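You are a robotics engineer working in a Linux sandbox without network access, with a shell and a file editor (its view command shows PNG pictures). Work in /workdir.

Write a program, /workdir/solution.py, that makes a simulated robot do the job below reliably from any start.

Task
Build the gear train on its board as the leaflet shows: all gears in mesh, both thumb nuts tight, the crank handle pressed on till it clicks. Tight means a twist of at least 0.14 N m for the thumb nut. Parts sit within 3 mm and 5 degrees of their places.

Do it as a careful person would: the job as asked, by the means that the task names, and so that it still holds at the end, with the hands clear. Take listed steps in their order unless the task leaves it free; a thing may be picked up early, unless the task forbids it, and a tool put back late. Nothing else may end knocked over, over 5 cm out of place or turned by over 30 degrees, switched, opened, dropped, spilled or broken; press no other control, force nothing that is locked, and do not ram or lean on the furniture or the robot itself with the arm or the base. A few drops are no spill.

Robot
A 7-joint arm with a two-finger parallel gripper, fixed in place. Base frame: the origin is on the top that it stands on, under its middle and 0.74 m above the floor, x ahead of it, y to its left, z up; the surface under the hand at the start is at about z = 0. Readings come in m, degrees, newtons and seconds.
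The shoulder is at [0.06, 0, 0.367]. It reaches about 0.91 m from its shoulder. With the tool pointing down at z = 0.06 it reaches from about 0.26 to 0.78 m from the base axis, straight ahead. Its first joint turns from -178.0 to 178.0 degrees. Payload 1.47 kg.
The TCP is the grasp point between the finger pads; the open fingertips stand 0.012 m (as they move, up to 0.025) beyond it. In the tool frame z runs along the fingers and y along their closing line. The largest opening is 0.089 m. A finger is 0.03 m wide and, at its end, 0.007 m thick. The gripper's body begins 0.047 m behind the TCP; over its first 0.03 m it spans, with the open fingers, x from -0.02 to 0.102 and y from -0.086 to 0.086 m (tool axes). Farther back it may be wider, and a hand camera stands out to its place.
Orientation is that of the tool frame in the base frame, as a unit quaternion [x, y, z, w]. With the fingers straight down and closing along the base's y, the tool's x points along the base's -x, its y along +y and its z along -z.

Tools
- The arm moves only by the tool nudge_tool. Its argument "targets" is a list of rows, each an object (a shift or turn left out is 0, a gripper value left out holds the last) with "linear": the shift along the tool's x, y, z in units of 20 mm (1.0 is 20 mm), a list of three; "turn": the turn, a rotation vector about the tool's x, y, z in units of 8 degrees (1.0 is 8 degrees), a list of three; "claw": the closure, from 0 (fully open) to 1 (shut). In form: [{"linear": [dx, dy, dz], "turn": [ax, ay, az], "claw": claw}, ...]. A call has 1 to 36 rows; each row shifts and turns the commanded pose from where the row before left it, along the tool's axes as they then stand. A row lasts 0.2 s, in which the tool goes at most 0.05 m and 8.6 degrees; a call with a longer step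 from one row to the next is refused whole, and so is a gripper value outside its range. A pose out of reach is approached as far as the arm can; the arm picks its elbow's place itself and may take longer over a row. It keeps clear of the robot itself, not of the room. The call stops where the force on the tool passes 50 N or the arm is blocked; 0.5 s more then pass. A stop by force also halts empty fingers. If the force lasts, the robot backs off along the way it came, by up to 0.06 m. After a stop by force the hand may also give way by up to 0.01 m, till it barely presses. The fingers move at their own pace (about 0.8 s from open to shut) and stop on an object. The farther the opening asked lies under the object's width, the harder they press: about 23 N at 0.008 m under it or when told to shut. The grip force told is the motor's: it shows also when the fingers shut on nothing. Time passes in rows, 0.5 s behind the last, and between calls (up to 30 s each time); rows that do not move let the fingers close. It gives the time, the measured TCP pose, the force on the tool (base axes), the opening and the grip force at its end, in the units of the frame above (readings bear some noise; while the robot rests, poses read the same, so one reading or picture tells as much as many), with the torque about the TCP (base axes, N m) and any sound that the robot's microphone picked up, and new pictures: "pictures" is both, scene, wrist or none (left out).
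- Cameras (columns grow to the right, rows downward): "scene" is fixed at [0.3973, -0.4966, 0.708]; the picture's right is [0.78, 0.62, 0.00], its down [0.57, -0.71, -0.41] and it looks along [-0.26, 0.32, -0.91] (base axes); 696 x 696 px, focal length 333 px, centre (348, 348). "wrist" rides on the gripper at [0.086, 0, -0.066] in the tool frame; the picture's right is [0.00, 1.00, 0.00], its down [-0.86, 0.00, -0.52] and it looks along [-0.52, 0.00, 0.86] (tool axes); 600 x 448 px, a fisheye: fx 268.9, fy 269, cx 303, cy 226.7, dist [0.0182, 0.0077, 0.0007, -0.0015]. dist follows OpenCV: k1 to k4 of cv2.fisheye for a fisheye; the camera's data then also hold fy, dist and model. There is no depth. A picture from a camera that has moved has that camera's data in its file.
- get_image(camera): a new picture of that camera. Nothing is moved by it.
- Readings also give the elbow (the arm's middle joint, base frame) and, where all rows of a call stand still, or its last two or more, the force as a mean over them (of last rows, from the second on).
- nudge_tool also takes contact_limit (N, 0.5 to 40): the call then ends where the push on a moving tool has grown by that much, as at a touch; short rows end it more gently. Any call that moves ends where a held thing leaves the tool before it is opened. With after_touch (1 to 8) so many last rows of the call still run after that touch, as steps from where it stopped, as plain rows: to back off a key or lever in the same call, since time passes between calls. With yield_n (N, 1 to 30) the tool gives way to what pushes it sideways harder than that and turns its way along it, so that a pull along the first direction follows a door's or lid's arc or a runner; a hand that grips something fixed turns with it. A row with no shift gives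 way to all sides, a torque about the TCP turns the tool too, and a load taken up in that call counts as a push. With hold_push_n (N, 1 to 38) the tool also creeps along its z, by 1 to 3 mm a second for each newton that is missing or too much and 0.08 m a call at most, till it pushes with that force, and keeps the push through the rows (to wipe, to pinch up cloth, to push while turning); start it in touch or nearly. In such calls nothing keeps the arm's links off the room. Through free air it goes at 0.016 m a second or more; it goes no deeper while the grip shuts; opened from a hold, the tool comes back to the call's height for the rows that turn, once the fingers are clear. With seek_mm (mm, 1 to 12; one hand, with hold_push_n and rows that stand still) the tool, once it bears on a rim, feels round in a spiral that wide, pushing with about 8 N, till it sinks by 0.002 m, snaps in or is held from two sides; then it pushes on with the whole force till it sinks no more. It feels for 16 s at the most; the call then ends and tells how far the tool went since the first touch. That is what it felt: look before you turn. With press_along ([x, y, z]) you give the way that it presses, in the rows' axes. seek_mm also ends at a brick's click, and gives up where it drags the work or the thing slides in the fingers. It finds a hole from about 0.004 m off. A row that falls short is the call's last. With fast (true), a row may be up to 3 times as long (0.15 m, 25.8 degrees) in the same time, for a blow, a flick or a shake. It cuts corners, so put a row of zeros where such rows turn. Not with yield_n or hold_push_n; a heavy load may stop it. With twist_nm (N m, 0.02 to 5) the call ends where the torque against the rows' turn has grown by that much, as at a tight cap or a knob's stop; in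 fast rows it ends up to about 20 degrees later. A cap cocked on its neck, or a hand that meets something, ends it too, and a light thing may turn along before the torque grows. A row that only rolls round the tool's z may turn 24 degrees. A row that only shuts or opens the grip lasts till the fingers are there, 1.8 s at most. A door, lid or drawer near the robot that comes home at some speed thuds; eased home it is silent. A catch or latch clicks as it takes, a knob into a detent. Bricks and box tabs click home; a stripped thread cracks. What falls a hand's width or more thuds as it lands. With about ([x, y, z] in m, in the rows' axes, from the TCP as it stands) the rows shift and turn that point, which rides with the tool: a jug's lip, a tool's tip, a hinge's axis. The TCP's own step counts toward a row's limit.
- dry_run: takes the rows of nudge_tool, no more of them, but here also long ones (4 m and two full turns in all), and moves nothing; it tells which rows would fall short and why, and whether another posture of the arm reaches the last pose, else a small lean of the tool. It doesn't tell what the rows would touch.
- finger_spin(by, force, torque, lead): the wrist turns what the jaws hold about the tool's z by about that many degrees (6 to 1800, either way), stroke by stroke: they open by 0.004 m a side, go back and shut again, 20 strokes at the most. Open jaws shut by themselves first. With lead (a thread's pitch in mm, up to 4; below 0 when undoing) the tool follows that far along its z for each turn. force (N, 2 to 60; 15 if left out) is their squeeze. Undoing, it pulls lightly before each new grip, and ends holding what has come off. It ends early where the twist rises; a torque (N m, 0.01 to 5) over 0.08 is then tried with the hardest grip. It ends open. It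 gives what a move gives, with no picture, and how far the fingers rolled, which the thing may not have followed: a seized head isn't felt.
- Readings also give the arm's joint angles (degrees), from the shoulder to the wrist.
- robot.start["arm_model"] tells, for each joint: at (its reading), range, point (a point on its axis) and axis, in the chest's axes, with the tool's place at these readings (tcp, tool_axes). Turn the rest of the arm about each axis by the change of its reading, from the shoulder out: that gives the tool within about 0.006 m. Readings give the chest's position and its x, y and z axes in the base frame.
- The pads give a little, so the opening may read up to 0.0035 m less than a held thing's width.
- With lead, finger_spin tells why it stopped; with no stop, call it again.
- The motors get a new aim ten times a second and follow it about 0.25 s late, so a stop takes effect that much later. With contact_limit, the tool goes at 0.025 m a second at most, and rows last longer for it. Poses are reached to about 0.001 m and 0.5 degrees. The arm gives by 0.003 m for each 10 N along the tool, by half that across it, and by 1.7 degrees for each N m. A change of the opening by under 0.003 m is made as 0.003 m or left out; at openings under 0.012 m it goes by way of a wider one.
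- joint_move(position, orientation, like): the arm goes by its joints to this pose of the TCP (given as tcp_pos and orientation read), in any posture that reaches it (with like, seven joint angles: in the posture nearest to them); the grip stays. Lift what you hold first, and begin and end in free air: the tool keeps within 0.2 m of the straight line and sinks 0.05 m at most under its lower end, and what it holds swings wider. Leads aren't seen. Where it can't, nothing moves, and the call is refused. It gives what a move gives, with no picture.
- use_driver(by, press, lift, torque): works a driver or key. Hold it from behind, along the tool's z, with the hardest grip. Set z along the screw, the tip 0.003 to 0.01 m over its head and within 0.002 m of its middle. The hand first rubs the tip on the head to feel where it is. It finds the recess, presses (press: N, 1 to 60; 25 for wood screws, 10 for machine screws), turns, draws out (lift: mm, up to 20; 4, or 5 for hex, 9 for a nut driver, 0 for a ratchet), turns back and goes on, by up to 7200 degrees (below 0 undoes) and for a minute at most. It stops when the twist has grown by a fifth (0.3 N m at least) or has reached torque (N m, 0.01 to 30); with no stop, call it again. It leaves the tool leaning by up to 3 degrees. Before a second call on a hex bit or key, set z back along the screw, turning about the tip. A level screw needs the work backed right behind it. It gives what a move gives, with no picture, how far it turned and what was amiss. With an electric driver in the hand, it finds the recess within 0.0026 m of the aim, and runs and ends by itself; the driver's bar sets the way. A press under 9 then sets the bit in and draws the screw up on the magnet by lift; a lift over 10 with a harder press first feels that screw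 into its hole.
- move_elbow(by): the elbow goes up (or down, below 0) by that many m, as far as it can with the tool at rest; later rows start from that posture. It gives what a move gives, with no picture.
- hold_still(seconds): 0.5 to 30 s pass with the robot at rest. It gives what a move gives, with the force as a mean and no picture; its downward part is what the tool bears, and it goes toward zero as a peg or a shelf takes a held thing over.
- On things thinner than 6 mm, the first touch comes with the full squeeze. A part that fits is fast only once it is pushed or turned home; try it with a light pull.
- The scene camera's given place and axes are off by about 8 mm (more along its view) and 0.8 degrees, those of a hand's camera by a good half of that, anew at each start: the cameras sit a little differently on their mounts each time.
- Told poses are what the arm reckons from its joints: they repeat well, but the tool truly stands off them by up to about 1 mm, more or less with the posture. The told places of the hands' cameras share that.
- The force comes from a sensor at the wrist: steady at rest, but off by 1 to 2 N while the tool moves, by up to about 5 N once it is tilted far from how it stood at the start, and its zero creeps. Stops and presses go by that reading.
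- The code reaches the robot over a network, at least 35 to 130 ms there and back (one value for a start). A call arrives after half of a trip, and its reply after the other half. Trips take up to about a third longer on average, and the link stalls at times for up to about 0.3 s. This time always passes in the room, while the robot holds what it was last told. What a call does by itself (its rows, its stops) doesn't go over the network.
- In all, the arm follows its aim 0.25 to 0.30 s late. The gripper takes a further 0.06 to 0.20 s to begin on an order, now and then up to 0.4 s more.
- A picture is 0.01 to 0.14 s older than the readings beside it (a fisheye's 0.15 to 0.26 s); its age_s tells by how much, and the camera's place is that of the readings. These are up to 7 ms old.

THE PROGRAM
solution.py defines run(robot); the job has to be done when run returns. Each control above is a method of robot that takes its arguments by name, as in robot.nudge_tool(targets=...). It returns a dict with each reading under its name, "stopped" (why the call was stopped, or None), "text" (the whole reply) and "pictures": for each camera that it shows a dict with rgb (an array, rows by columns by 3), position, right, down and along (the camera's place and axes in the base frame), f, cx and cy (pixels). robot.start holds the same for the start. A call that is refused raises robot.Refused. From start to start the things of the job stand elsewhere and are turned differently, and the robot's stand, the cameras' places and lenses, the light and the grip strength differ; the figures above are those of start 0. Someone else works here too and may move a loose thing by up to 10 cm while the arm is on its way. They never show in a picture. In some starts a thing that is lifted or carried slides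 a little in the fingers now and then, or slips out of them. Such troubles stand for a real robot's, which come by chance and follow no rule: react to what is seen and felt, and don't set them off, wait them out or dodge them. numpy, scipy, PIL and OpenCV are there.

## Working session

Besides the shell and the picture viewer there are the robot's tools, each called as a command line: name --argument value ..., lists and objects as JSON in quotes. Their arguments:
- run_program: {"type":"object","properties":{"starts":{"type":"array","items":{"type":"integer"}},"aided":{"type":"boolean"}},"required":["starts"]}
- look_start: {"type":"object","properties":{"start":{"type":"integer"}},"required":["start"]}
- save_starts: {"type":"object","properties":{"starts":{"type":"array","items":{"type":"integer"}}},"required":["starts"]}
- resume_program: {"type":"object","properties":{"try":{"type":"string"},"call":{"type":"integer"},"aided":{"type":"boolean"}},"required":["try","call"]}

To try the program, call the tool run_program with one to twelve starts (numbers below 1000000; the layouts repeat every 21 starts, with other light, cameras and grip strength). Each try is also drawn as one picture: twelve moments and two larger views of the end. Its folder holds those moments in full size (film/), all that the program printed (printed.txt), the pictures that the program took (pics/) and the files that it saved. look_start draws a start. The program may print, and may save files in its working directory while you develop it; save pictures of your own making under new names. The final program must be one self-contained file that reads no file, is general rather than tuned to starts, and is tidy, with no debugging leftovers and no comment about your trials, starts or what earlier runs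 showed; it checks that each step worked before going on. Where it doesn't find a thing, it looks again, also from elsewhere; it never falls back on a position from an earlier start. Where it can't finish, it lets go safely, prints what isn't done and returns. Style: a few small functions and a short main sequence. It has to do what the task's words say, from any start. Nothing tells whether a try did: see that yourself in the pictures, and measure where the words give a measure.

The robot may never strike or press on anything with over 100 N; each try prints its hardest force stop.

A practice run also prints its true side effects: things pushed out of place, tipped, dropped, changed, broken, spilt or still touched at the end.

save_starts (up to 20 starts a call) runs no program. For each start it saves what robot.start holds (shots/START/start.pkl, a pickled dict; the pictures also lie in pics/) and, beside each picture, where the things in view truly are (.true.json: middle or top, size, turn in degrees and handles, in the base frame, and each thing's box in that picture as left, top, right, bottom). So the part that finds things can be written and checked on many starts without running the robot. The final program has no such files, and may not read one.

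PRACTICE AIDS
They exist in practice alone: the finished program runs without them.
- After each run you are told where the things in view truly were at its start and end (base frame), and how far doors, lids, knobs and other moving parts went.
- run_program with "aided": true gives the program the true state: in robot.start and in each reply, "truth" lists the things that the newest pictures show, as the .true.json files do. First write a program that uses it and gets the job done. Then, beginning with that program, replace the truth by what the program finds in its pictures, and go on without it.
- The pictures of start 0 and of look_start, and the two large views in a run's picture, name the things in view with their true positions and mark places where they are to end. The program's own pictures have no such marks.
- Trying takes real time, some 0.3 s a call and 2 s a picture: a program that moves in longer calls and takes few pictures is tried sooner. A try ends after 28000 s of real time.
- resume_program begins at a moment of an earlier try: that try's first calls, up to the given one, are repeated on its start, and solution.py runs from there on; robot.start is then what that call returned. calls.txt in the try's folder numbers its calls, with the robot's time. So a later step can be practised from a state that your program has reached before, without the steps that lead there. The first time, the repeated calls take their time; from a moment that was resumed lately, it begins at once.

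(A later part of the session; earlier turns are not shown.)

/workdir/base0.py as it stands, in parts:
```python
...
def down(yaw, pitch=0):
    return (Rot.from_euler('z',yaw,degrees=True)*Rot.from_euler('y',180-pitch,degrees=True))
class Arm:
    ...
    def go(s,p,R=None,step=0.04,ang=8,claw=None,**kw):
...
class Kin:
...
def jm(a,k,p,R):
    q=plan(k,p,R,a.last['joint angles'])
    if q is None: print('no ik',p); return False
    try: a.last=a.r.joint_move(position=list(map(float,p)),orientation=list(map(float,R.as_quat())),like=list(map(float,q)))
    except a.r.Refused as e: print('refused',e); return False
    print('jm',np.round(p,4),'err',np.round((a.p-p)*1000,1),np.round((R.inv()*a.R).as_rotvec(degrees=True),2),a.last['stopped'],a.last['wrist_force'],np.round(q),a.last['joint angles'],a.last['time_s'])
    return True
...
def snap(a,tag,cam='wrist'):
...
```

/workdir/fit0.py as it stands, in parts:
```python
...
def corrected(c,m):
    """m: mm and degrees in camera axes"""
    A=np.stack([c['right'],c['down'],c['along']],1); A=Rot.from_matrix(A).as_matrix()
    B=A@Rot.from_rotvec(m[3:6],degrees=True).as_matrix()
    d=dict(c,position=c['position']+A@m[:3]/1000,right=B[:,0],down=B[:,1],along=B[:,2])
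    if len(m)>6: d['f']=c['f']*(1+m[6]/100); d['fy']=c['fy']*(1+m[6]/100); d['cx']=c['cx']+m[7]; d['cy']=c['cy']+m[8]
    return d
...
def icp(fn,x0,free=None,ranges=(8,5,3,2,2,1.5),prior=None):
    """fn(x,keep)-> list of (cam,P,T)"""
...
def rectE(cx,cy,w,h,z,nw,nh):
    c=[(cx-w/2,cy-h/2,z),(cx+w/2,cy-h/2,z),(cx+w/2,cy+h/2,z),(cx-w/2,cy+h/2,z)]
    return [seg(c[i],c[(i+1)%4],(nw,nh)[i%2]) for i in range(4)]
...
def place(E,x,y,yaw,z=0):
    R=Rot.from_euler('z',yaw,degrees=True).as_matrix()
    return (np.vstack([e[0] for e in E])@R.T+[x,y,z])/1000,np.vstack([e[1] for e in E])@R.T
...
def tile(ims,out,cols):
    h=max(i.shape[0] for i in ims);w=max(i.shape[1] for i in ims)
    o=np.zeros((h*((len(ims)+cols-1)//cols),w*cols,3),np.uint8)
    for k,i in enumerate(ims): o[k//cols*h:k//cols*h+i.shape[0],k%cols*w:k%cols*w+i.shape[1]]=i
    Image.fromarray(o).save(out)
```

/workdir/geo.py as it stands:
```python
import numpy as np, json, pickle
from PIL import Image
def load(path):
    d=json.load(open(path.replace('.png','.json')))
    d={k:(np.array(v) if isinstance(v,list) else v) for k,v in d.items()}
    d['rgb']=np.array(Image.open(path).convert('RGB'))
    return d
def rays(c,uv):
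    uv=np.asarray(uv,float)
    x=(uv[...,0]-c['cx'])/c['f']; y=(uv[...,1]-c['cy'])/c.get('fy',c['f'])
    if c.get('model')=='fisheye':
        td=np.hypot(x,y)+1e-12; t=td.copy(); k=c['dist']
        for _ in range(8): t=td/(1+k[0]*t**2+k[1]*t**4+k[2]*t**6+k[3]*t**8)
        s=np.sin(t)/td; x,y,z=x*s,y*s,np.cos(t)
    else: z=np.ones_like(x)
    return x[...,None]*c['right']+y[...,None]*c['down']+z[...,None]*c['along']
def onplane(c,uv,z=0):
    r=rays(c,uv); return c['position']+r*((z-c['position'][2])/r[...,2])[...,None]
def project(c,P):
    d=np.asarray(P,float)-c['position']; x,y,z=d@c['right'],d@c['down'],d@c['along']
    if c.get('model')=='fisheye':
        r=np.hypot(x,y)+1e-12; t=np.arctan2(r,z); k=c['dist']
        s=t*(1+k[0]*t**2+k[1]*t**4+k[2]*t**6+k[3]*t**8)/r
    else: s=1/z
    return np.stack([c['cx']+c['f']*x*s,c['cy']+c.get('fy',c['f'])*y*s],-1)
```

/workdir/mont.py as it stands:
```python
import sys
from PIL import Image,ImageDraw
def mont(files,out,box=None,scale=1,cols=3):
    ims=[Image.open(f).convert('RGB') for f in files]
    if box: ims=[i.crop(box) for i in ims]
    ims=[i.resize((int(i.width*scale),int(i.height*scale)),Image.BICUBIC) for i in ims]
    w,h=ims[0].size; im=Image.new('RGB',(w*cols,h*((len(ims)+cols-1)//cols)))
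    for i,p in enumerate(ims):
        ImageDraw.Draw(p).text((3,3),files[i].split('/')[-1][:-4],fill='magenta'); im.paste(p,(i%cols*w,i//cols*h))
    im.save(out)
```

```bash
cd /workdir; cat >> base0.py <<'EOF'
def brief(a,tag=''):
    r=a.last
    extra=[l for l in r['text'].split('\n') if l.split(':')[0] not in ('time_s','tcp_pos','orientation','wrist_force','wrist_torque','grip_width','finger_force','joint angles','elbow','chest position','chest axes') and not l.startswith('joints allow')]
    print(tag,'t',r['time_s'],'p',r['tcp_pos'],'F',r['wrist_force'],'T',r['wrist_torque'],'w',r['grip_width'],r['finger_force'],'|',' / '.join(extra))
def nud(a,tag,rows,**kw):
    a.last=a.r.nudge_tool(targets=rows,**kw); brief(a,tag); return a.last
def dn(d,step=0.004):
    n=int(np.ceil(abs(d)/step)); return [{'linear':[0,0,d/n/0.02]} for _ in range(n)]
def claw(w): return float(np.clip(1-w/0.089,0,1))
def tip(w): return 0.012+np.sqrt(0.055**2-(0.035465-(0.0888-w)/2)**2)-0.04204
def settle(a,p,R,n=3):
    for _ in range(n):
        if np.linalg.norm(a.p-p)<0.00025: break
        a.go(p,R)
def truth(a,name,near=None):
    r=a.r.get_image(camera='wrist')
    for t in r['truth']:
        if t['name']==name and (near is None or np.linalg.norm(np.array(t['centre'][:2])-near[:2])<0.03): print('   TRUTH',t['name'],t['centre'],t['yaw'],t['tilt'],t['foot_top_z'])
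EOF
cp base0.py solution.py; cat >> solution.py <<'EOF'
def run(robot):
    a=Arm(robot); k=Kin(robot.start)
    R=down(180)
    S=[np.array([0.2605,-0.1498+(2-i)*0.0525,0]) for i in range(5)]
    jm(a,k,np.array([0.2,-0.47,0.1]),R); nud(a,'close',[{'claw':1}])
    a.go([0.2,-0.47,0.035],R)
    for i in range(4): a.go([0.2,-0.47,0.035],R)
    for i in range(3): nud(a,'zero',[{}])
    for i in range(4): nud(a,'small',[{'linear':[0.01,0,0]}])
    nud(a,'touch',dn(0.02,0.001),contact_limit=3); nud(a,'still',[{},{},{}])
    nud(a,'up',dn(-0.0005)); nud(a,'up',dn(-0.0005))
    a.go(a.p+[0,0,0.1],R)
    for p,z in [(S[3]+[0.04,0,0],0.055)]+[(s,0.135) for s in S[::-1]]:
        a.go(p+[0,0,0.14],R); a.go(p+[0,0,z],R)
        nud(a,'touch',dn(0.05,0.002),contact_limit=3); print(a.last['joint angles']); a.go(p+[0,0,0.14],R)
    # spacer
    nud(a,'open',[{'claw':claw(0.04)}])
    a.go([0.331,-0.346,0.14],R); R2=down(135); p=np.array([0.331,-0.346,0.027]); a.go(p+[0,0,0.03],R2); snap(a,'pre'); a.go(p,R2); settle(a,p,R2); snap(a,'at')
    nud(a,'grip',[{'claw':1}]); snap(a,'held0')
    a.go(p+[0,0,0.11],R2); snap(a,'held1'); truth(a,'short spacer',p)
    p=S[2]+[0,0,0.115]; a.go(p+[0,0,0.02],R); a.go(p,R); settle(a,p,R); snap(a,'held2'); truth(a,'short spacer',p)
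    nud(a,'touch',dn(0.07,0.002),contact_limit=3); snap(a,'held3'); truth(a,'short spacer',p)
    nud(a,'seek',[{},{}],hold_push_n=5,seek_mm=4); snap(a,'held4'); truth(a,'short spacer',p)
    nud(a,'touch',dn(0.07,0.002),contact_limit=3); snap(a,'held5'); truth(a,'short spacer',p)
    nud(a,'open',[{'claw':claw(0.035)}]); a.go(p,R); snap(a,'held6');truth(a,'short spacer',p)
EOF
```

```text
(no output)
```

run_program --starts '[0]' --aided true

```text
start 0: the program ran to its end; ended at 99 s after 77 calls; force stops 4, the hardest at 50 N; side effects: none; picture: runs/006_start0/film.png
truly, at the start (base frame, m): drive pinion middle [0.41, 0.069, 0.029], turned -125.0 degrees; double gear middle [0.378, 0.309, 0.011], turned -39.0 degrees; double gear middle [0.175, 0.114, 0.011], turned -62.0 degrees; double gear middle [0.212, 0.346, 0.011], turned -172.0 degrees; output gear middle [0.334, 0.17, 0.012], turned 109.0 degrees; short spacer middle [0.331, -0.346, 0.006], turned -13.0 degrees; short spacer middle [0.418, -0.234, 0.006], turned 90.0 degrees; medium spacer middle [0.326, -0.411, 0.012], turned -156.0 degrees; medium spacer middle [0.36, -0.562, 0.012], turned 124.0 degrees; long spacer middle [0.39, -0.516, 0.017], turned -134.0 degrees; bridge bar middle [0.397, -0.105, 0.005], turned -54.0 degrees; hand crank middle [0.161, -0.638, 0.011], turned -139.0 degrees; output pointer middle [0.408, -0.453, 0.005], turned 87.0 degrees; thumb nut middle [0.191, -0.358, 0.007], turned -17.0 degrees; thumb nut middle [0.344, -0.466, 0.007], turned 66.0 degrees; crank handle middle [0.373, -0.374, 0.009], turned -126.0 degrees
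truly, at the end (base frame, m): drive pinion middle [0.41, 0.069, 0.029], turned -125.0 degrees; double gear middle [0.378, 0.309, 0.011], turned -39.0 degrees; double gear middle [0.175, 0.114, 0.011], turned -62.0 degrees; double gear middle [0.212, 0.346, 0.011], turned -172.0 degrees; output gear middle [0.334, 0.17, 0.012], turned 109.0 degrees; short spacer middle [0.26, -0.15, 0.027], turned 56.0 degrees; short spacer middle [0.418, -0.234, 0.006], turned 90.0 degrees; medium spacer middle [0.326, -0.411, 0.012], turned -156.0 degrees; medium spacer middle [0.36, -0.562, 0.012], turned 124.0 degrees; long spacer middle [0.39, -0.516, 0.017], turned -134.0 degrees; bridge bar middle [0.397, -0.105, 0.005], turned -54.0 degrees; hand crank middle [0.161, -0.638, 0.011], turned -139.0 degrees; output pointer middle [0.408, -0.453, 0.005], turned 87.0 degrees; thumb nut middle [0.191, -0.358, 0.007], turned -17.0 degrees; thumb nut middle [0.344, -0.466, 0.007], turned 66.0 degrees; crank handle middle [0.373, -0.374, 0.009], turned -126.0 degrees
8.9, 14.0, -2.9, 135.4, 1.5, 30.7, -8.1] 79.2
   TRUTH short spacer [0.33, -0.345, 0.116] -13.0 0 [0.11, 0.121]
go [ 0.2605 -0.1498  0.135 ] -> [0.2611, -0.1501, 0.1339] err [ 0.6 -0.3 -1.1] [-0.34 -0.34 -0.  ] None [0.1, -0.1, -0.4] [-38.7, -16.7, 2.7, 172.9, 0.8, 23.8, -36.8] 81.5
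go [ 0.2605 -0.1498  0.115 ] -> [0.2611, -0.1495, 0.1157] err [0.6 0.3 0.7] [0.   0.11 0.11] None [0.0, 0.1, 0.3] [-38.2, -11.0, 2.0, 173.2, 1.4, 17.8, -37.5] 82.4
go [ 0.2605 -0.1498  0.115 ] -> [0.26, -0.1501, 0.1147] err [-0.5 -0.3 -0.3] [0.   0.11 0.11] None [0.1, 0.2, 0.1] [-38.4, -10.8, 1.9, 173.2, 1.3, 17.5, -37.7] 83.2
go [ 0.2605 -0.1498  0.115 ] -> [0.2601, -0.1502, 0.1148] err [-0.4 -0.4 -0.2] [0.   0.11 0.11] None [0.2, 0.1, 0.1] [-38.4, -10.8, 1.9, 173.2, 1.3, 17.5, -37.7] 84.1
go [ 0.2605 -0.1498  0.115 ] -> [0.2609, -0.1493, 0.1147] err [ 0.4  0.5 -0.3] [0.   0.11 0.11] None [0.1, 0.0, 0.0] [-38.2, -10.7, 2.0, 173.2, 1.4, 17.4, -37.5] 85.0
   TRUTH short spacer [0.26, -0.15, 0.093] 32.0 0 [0.088, 0.099]
touch t 92.6 p [0.2612, -0.1494, 0.0539] F [0.4, -0.2, 0.1] T [-0.02, 0.03, 0.0] w 0.02 23.0 | stops so far: 3, the hardest at 50 N / stopped in row 33: the force on the tool changed by as much as was asked; the commanded pose now lies on the row's line, as far along as the tool got
   TRUTH short spacer [0.26, -0.15, 0.033] 32.0 0 [0.027, 0.039]
seek t 94.4 p [0.2598, -0.1499, 0.0538] F [-4.9, 3.9, 13.8] T [-0.9, 0.0, -0.15] w 0.02 22.9 | mean force: [-1.16, -0.86, 5.12] / stops so far: 4, the hardest at 50 N / stopped in row 2: the force on the tool passed its limit at 50 N (the readings are from after the stop); the commanded pose is now the measured one
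   TRUTH short spacer [0.26, -0.15, 0.032] 47.0 0 [0.026, 0.038]
touch t 95.9 p [0.2598, -0.1496, 0.0539] F [-6.1, 4.5, 18.4] T [-1.32, -0.26, -0.22] w 0.02 22.8 | stops so far: 4, the hardest at 50 N / stopped in row 2: the force on the tool changed by as much as was asked; the commanded pose now lies on the row's line, as far along as the tool got
   TRUTH short spacer [0.26, -0.15, 0.032] 49.0 0 [0.026, 0.038]
open t 97.6 p [0.2616, -0.1496, 0.0556] F [-1.0, -0.9, 5.8] T [0.05, -0.03, -0.03] w 0.0335 0.1 | mean force: [-1.2, -0.64, 4.84] / stops so far: 4, the hardest at 50 N
go [ 0.2605 -0.1498  0.115 ] -> [0.2602, -0.1495, 0.1127] err [-0.3  0.3 -2.3] [ 0.11  0.11 -0.  ] None [0.1, -0.2, 0.1] [-39.5, -10.2, 3.5, 173.3, 2.5, 16.8, -38.4] 98.7
   TRUTH short spacer [0.26, -0.15, 0.027] 56.0 0 [0.021, 0.033]
```

```bash
cd /workdir; head -62 runs/006_start0/printed.txt | cut -c1-230 | sed 's/the commanded pose now.*//'; python3 -c "
from mont import *
d='runs/006_start0/x_'
mont([d+f'{n}.png' for n in ('pre','at','held0','held1','held2','held3','held4','held6')],'v/a.png',(200,180,400,400),2.3,4)
"
```

```text
jm [ 0.2  -0.47  0.1 ] err [-0.2  0.2  0.2] [0.23 0.11 0.11] None [-0.1, -0.1, 0.1] [-73.  26.   0. 124.   0.  30. -73.] [-73.3, 26.4, -0.1, 123.8, 0.4, 30.0, -73.7] 4.2
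close t 6.0 p [0.1999, -0.4699, 0.1002] F [0.0, -0.1, 0.2] T [0.01, -0.01, 0.0] w 0.0 18.6 | mean force: [0.02, -0.02, 0.08]
go [ 0.2   -0.47   0.035] -> [0.1999, -0.4705, 0.0346] err [-0.1 -0.5 -0.4] [-0.11 -0.34  0.11] None [-0.1, 0.1, 0.1] [-72.7, 36.5, -0.6, 121.9, 0.1, 21.6, -73.2] 7.2
go [ 0.2   -0.47   0.035] -> [0.2006, -0.4698, 0.035] err [0.6 0.2 0. ] [ 0.11  0.11 -0.46] None [-0.1, 0.0, 0.1] [-73.4, 36.5, 0.0, 121.9, 0.3, 21.8, -74.1] 8.1
go [ 0.2   -0.47   0.035] -> [0.1992, -0.47, 0.0349] err [-0.8  0.  -0.1] [-0.23  0.34  0.11] None [-0.1, 0.1, 0.0] [-73.7, 36.3, 0.2, 122.4, 0.7, 20.9, -74.1] 9.0
go [ 0.2   -0.47   0.035] -> [0.2001, -0.4702, 0.0349] err [ 0.1 -0.2 -0.1] [-0.23 -0.34  0.11] None [0.0, -0.1, -0.1] [-72.7, 36.4, -0.6, 122.0, 0.1, 21.5, -73.1] 9.9
go [ 0.2   -0.47   0.035] -> [0.2004, -0.47, 0.0357] err [0.4 0.  0.7] [0.11 0.11 0.11] None [-0.1, 0.0, -0.2] [-73.3, 36.3, 0.0, 121.9, 0.5, 21.9, -73.7] 10.8
zero t 11.6 p [0.2002, -0.4702, 0.0356] F [-0.1, 0.0, -0.1] T [0.0, -0.02, 0.0] w 0.0 18.8 | mean force: [-0.09, 0.02, -0.1]
zero t 12.5 p [0.2002, -0.4701, 0.0356] F [0.0, 0.0, -0.1] T [0.0, -0.01, -0.01] w 0.0 18.3 | mean force: [-0.08, 0.02, -0.08]
zero t 13.3 p [0.2002, -0.4701, 0.0356] F [-0.1, 0.1, -0.1] T [-0.02, -0.02, -0.01] w 0.0 18.2 | mean force: [-0.09, 0.04, -0.1]
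small t 14.2 p [0.2002, -0.4701, 0.0356] F [0.0, 0.1, -0.1] T [-0.01, 0.0, 0.0] w 0.0 18.4 | 
small t 15.1 p [0.2002, -0.4702, 0.0356] F [-0.1, 0.0, -0.1] T [0.0, -0.02, 0.0] w 0.0 18.5 | 
small t 16.0 p [0.2002, -0.4701, 0.0356] F [-0.1, 0.0, -0.1] T [0.0, -0.02, -0.01] w 0.0 18.0 | 
small t 16.9 p [0.2011, -0.4696, 0.0356] F [0.0, 0.1, 0.0] T [-0.01, -0.01, 0.0] w 0.0 18.2 | 
touch t 20.3 p [0.2014, -0.4701, 0.0242] F [0.0, -0.1, 0.2] T [0.02, -0.01, 0.0] w 0.0 19.3 | stopped in row 14: the force on the tool changed by as much as was asked; 
still t 21.5 p [0.2014, -0.4701, 0.0242] F [0.0, -0.2, 0.3] T [0.01, 0.0, 0.0] w 0.0 18.8 | mean force: [0.0, -0.17, 0.27]
up t 22.4 p [0.2014, -0.4701, 0.0242] F [-0.1, -0.1, 0.2] T [0.01, -0.02, 0.0] w 0.0 18.8 | 
up t 23.3 p [0.2013, -0.4699, 0.0251] F [0.0, -0.1, 0.0] T [0.01, 0.0, -0.01] w 0.0 18.3 | 
go [ 0.2013 -0.4699  0.1251] -> [0.2002, -0.4695, 0.1254] err [-1.1  0.4  0.3] [0.   0.11 0.11] None [-0.1, 0.1, -0.1] [-73.1, 22.8, -0.3, 124.1, 0.5, 33.1, -73.7] 24.6
go [ 0.3005 -0.2023  0.14  ] -> [0.2999, -0.2023, 0.1397] err [-0.6 -0.  -0.3] [ 0.23 -0.23 -0.46] None [-0.1, -0.1, 0.0] [-51.1, -5.8, 11.5, 160.5, 2.7, 25.6, -42.4] 27.0
go [ 0.3005 -0.2023  0.055 ] -> [0.3005, -0.2032, 0.0553] err [ 0.  -0.9  0.3] [-0.   -0.11  0.11] None [-0.2, 0.3, 0.0] [-47.3, 15.5, 4.3, 158.8, -12.0, 6.0, -31.1] 28.3
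touch t 30.6 p [0.3008, -0.2032, 0.0422] F [0.1, 0.3, 0.5] T [0.0, -0.01, 0.0] w 0.0 18.8 | stopped in row 8: the force on the tool changed by as much as was asked; 
[-45.2, 19.0, 1.9, 158.0, -13.1, 3.1, -30.2]
go [ 0.3005 -0.2023  0.14  ] -> [0.3008, -0.2012, 0.1403] err [0.3 1.1 0.3] [-0.23  0.11  0.11] None [0.2, 0.1, -0.2] [-52.7, -6.2, 13.6, 160.9, 3.2, 25.0, -42.0] 31.9
go [ 0.2605 -0.2548  0.14  ] -> [0.26, -0.2558, 0.1398] err [-0.5 -1.  -0.2] [0.11 0.11 0.11] None [0.1, 0.2, 0.0] [-57.9, -4.0, 6.1, 158.6, 1.4, 25.4, -53.0] 33.2
go [ 0.2605 -0.2548  0.135 ] -> [0.2606, -0.2542, 0.1344] err [ 0.1  0.6 -0.6] [ 0.11  0.   -0.  ] None [0.0, 0.1, 0.0] [-57.8, -2.9, 6.2, 158.8, 1.1, 24.2, -52.6] 34.1
touch t 38.5 p [0.2613, -0.2549, 0.1004] F [0.2, 0.0, 0.9] T [-0.02, 0.02, -0.01] w 0.0 18.5 | stops so far: 1, the hardest at 50 N / stopped in row 20: the force on the tool passed its limit at 50 N (the readings are from after t
[-57.6, 5.2, 5.5, 158.5, -1.3, 16.4, -50.8]
go [ 0.2605 -0.2548  0.14  ] -> [0.2606, -0.2549, 0.1401] err [ 0.1 -0.1  0.1] [ 0.    0.23 -0.  ] None [0.2, -0.1, 0.0] [-57.4, -4.2, 5.7, 158.8, 1.3, 25.3, -52.8] 39.4
go [ 0.2605 -0.2023  0.14  ] -> [0.2599, -0.2021, 0.1398] err [-0.6  0.2 -0.2] [-0.23 -0.46 -0.  ] None [-0.1, -0.1, -0.1] [-53.3, -11.5, 9.2, 166.3, 3.2, 25.1, -47.2] 40.5
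go [ 0.2605 -0.2023  0.135 ] -> [0.2604, -0.2023, 0.135] err [-0.1 -0.   0. ] [0.23 0.   0.11] None [0.0, 0.0, 0.1] [-53.0, -10.1, 8.6, 166.3, 4.1, 23.9, -48.2] 41.4
touch t 44.7 p [0.2617, -0.2022, 0.1133] F [-0.2, 0.4, 0.5] T [-0.03, 0.01, 0.0] w 0.0 18.9 | stops so far: 1, the hardest at 50 N / stopped in row 13: the force on the tool changed by as much as was asked; 
[-53.3, -4.0, 8.7, 166.3, 2.5, 17.9, -46.9]
go [ 0.2605 -0.2023  0.14  ] -> [0.2594, -0.2019, 0.1402] err [-1.1  0.4  0.2] [-0.23  0.34 -0.  ] None [0.3, 0.2, 0.2] [-52.4, -11.8, 8.1, 166.8, 4.1, 24.6, -48.2] 45.6
go [ 0.2605 -0.1498  0.14  ] -> [0.2605, -0.15, 0.1396] err [ 0.  -0.2 -0.4] [ 0.11 -0.11 -0.11] None [0.1, 0.0, 0.0] [-45.9, -18.8, 11.8, 172.7, 8.6, 26.1, -42.6] 46.6
go [ 0.2605 -0.1498  0.135 ] -> [0.2607, -0.1503, 0.135] err [ 0.2 -0.5  0. ] [ 0.34 -0.11 -0.11] None [0.0, 0.0, 0.1] [-46.0, -17.3, 11.6, 172.7, 8.6, 24.7, -42.8] 47.5
touch t 51.9 p [0.2606, -0.1499, 0.1004] F [0.2, 0.0, 0.1] T [-0.01, 0.02, 0.0] w 0.0 18.4 | stops so far: 2, the hardest at 50 N / stopped in row 19: the force on the tool passed its limit at 50 N (the readings are from after the
[-47.4, -5.8, 12.4, 172.7, 6.2, 13.3, -41.1]
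go [ 0.2605 -0.1498  0.14  ] -> [0.2603, -0.1495, 0.1399] err [-0.2  0.3 -0.1] [ 0.11  0.   -0.11] None [0.3, 0.0, 0.0] [-45.3, -19.0, 11.1, 172.9, 8.5, 26.1, -42.6] 52.8
go [ 0.2605 -0.0973  0.14  ] -> [0.2604, -0.0974, 0.1399] err [-0.1 -0.1 -0.1] [-0.46  0.11 -0.11] None [0.0, 0.2, 0.0] [-36.1, -26.8, 15.9, 178.2, 14.4, 28.3, -34.7] 53.9
go [ 0.2605 -0.0973  0.135 ] -> [0.2606, -0.0977, 0.135] err [ 0.1 -0.4  0. ] [ 0.23 -0.23  0.46] None [0.0, 0.1, 0.3] [-36.4, -24.6, 15.7, 177.8, 14.5, 26.9, -34.7] 54.7
touch t 58.0 p [0.2607, -0.0975, 0.1133] F [0.3, -0.1, 0.6] T [-0.01, 0.02, -0.01] w 0.0 18.7 | stops so far: 2, the hardest at 50 N / stopped in row 13: the force on the tool changed by as much as was asked; the commanded pose no
[-36.8, -16.1, 16.1, 177.9, 14.3, 18.4, -34.6]
go [ 0.2605 -0.0973  0.14  ] -> [0.2605, -0.0974, 0.1401] err [ 0.  -0.1  0.1] [-0.    0.   -0.46] None [0.2, 0.1, 0.1] [-35.8, -26.6, 15.0, 178.0, 14.1, 28.5, -35.0] 59.0
go [ 0.2605 -0.0448  0.14  ] -> [0.2601, -0.0442, 0.1397] err [-0.4  0.6 -0.3] [-0.11 -0.11  0.23] None [0.1, -0.2, 0.0] [-24.3, -32.7, 20.5, 181.1, 20.8, 31.7, -24.5] 60.1
go [ 0.2605 -0.0448  0.135 ] -> [0.2613, -0.0455, 0.1357] err [ 0.8 -0.7  0.7] [0.11 0.   0.23] None [0.2, -0.1, 0.3] [-25.5, -30.7, 21.8, 180.9, 22.6, 30.0, -26.1] 61.0
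touch t 65.5 p [0.2618, -0.0454, 0.1005] F [0.4, -0.1, 0.5] T [0.01, 0.04, -0.01] w 0.0 18.6 | stops so far: 3, the hardest at 50 N / stopped in row 20: the force on the tool passed its limit at 50 N (the readings are from after t
[-27.1, -14.4, 24.4, 180.4, 25.2, 14.1, -27.8]
go [ 0.2605 -0.0448  0.14  ] -> [0.2605, -0.0447, 0.1259] err [  0.    0.1 -14.1] [0.   0.   0.23] None [0.2, 0.0, 0.0] [-26.1, -27.0, 23.6, 181.1, 24.7, 25.9, -27.1] 66.4
open t 67.9 p [0.2607, -0.0447, 0.1262] F [0.1, 0.1, 0.0] T [-0.01, 0.0, 0.0] w 0.04 0.1 | mean force: [0.08, 0.09, -0.06] / stops so far: 3, the hardest at 50 N
go [ 0.331 -0.346  0.14 ] -> [0.3319, -0.3468, 0.1403] err [ 0.9 -0.8  0.3] [-0.    0.23 -0.34] None [0.2, -0.1, 0.2] [-56.9, 13.7, 4.8, 135.1, -1.8, 31.2, -51.0] 70.2
go [ 0.331 -0.346  0.057] -> [0.3308, -0.3447, 0.0567] err [-0.2  1.3 -0.3] [-0.11  0.04  0.13] None [0.1, 0.1, 0.1] [-49.7, 27.1, -1.8, 134.5, 2.3, 18.3, -8.4] 72.0
go [ 0.331 -0.346  0.027] -> [0.3316, -0.3466, 0.0275] err [ 0.6 -0.6  0.5] [-0.13 -0.32  0.03] None [0.0, 0.2, 0.1] [-50.0, 32.6, -1.4, 132.4, 2.6, 15.2, -8.8] 73.2
go [ 0.331 -0.346  0.027] -> [0.3315, -0.3462, 0.0274] err [ 0.5 -0.2  0.4] [-0.12  0.3   0.03] None [0.0, 0.2, 0.3] [-50.1, 32.5, -1.4, 133.0, 2.7, 14.3, -8.8] 74.1
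go [ 0.331 -0.346  0.027] -> [0.3301, -0.3449, 0.0268] err [-0.9  1.1 -0.2] [ 0.21 -0.09 -0.08] None [0.0, 0.7, 0.5] [-50.7, 32.5, -0.9, 133.0, 2.9, 14.6, -9.4] 75.2
go [ 0.331 -0.346  0.027] -> [0.331, -0.3469, 0.0271] err [ 0.  -0.9  0.1] [ 0.11 -0.04 -0.08] None [0.1, 0.2, 0.2] [-50.6, 32.7, -1.1, 132.6, 2.8, 14.8, -9.3] 76.0
grip t 77.6 p [0.3311, -0.3469, 0.0271] F [0.1, 0.1, 0.2] T [-0.01, 0.0, 0.0] w 0.02 22.4 | mean force: [0.06, 0.2, 0.17] / stops so far: 3, the hardest at 50 N
go [ 0.331 -0.346  0.137] -> [0.3309, -0.3449, 0.1366] err [-0.1  1.1 -0.4] [ 0.11 -0.04 -0.08] None [-0.1, 0.2, 0.2] [-48.9, 14.0, -2.9, 135.4, 1.5, 30.7, -8.1] 79.2
   TRUTH short spacer [0.33, -0.345, 0.116] -13.0 0 [0.11, 0.121]
go [ 0.2605 -0.1498  0.135 ] -> [0.2611, -0.1501, 0.1339] err [ 0.6 -0.3 -1.1] [-0.34 -0.34 -0.  ] None [0.1, -0.1, -0.4] [-38.7, -16.7, 2.7, 172.9, 0.8, 23.8, -36.8] 81.5
go [ 0.2605 -0.1498  0.115 ] -> [0.2611, -0.1495, 0.1157] err [0.6 0.3 0.7] [0.   0.11 0.11] None [0.0, 0.1, 0.3] [-38.2, -11.0, 2.0, 173.2, 1.4, 17.8, -37.5] 82.4
go [ 0.2605 -0.1498  0.115 ] -> [0.26, -0.1501, 0.1147] err [-0.5 -0.3 -0.3] [0.   0.11 0.11] None [0.1, 0.2, 0.1] [-38.4, -10.8, 1.9, 173.2, 1.3, 17.5, -37.7] 83.2
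```

View /workdir/v/a.png

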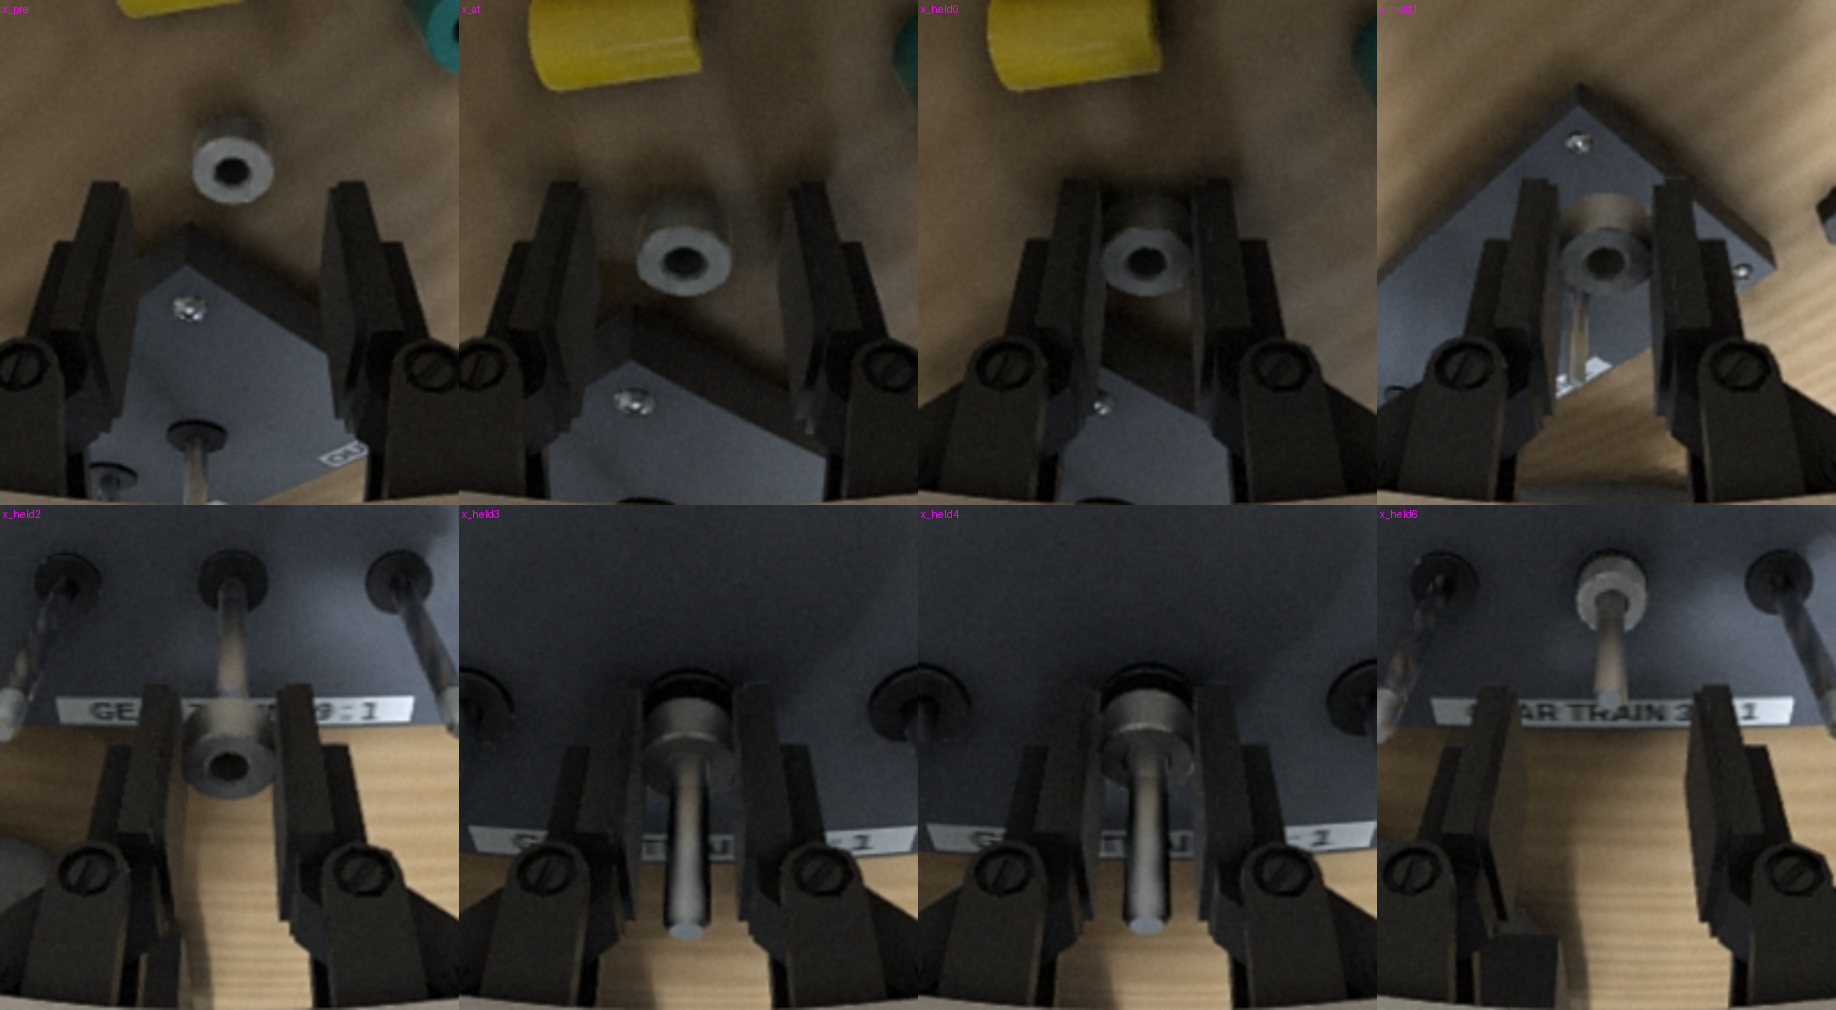

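```bash
cd /workdir
cat > t.py <<'EOF'
from fit0 import *
C=[load(f'runs/005_start0/x_{n}.png') for n in 'board0 board1 board2 board3 board4 board6 board7 bar0 bar1'.split()]+[load(f'runs/004_start0/pics/0{n}_wrist.png') for n in (20,21,22,23)]
x0=np.load('cal0.npy'); x0[12]=18
def fn(x,xs):
    bx,by,yaw,h,L,W=x[9:15]
    E=rectE(0,0,L,W,h,40,16)+rectE(*x[15:19],h,6,4)+rectE(*x[19:23],h,24,4)+rectE(*x[23:27],h,6,4)
    P,T=place(E,bx,by,yaw)
    return [(corrected(c,x[:9]),P,T) for c in C]
for c in C: c['sm']=cv2.GaussianBlur(c['rgb'].astype(np.float32),(0,0),0.7)
x,r,n=icp(fn,x0,[i for i in range(27) if i not in(6,7,8,12)],(2,1.5,1.5));print(x,r,n)
np.save('cal0.npy',x)
def rect(n,cx,cy,z,yaw,half=30,res=8):
    c=corrected(load(f'runs/005_start0/x_{n}.png'),x[:6])
    U,V=np.meshgrid(np.arange(-half*res,half*res)/res,-np.arange(-half*res,half*res)/res)
    a=np.radians(yaw); P=np.stack([cx+U*np.cos(a)-V*np.sin(a),cy+U*np.sin(a)+V*np.cos(a),z+0*U],-1)/1000
    m=project(c,P).astype(np.float32)
    im=cv2.remap(c['rgb'],m[...,0],m[...,1],cv2.INTER_CUBIC); im=(255*(im/255.)**0.7).astype(np.uint8)
    for k in range(0,2*half*res,10*res): im[k,::4]=255; im[::4,k]=255
    return im
tile([rect('crank0',161,-638,10,-139),rect('crank1',161,-638,10,-139),rect('crank2',161,-638,10,-139),rect('crank3',161,-638,10,-139),
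 rect('ptr0',408,-453,10,87),rect('ptr2',408,-453,10,87),rect('ptr0',344,-466,14,66),rect('bar0',397+0.588*35,-105-0.809*35,10,-54),
 rect('gear0',378,309,22,-39,20,12),rect('out0',334,170,24,109,20,12),rect('pin0',410,69,58,-125,20,12),rect('gear0',378,309,10,-39,60,4)],'v/a.png',4)
EOF
time python3 t.py
```

```text
[   2.605    0.799   -8.601   -0.036   -0.279    0.173    0.       0.       0.     260.524 -149.755  -89.954   18.     338.003  120.462 -141.369   -1.17
   20.242   12.299   -0.287  -54.096  130.318   12.259  134.735  -54.117   26.415   12.446] 0.2583030250416131 2115
real	0m3.013s
user	0m3.729s
sys	0m0.219s
```

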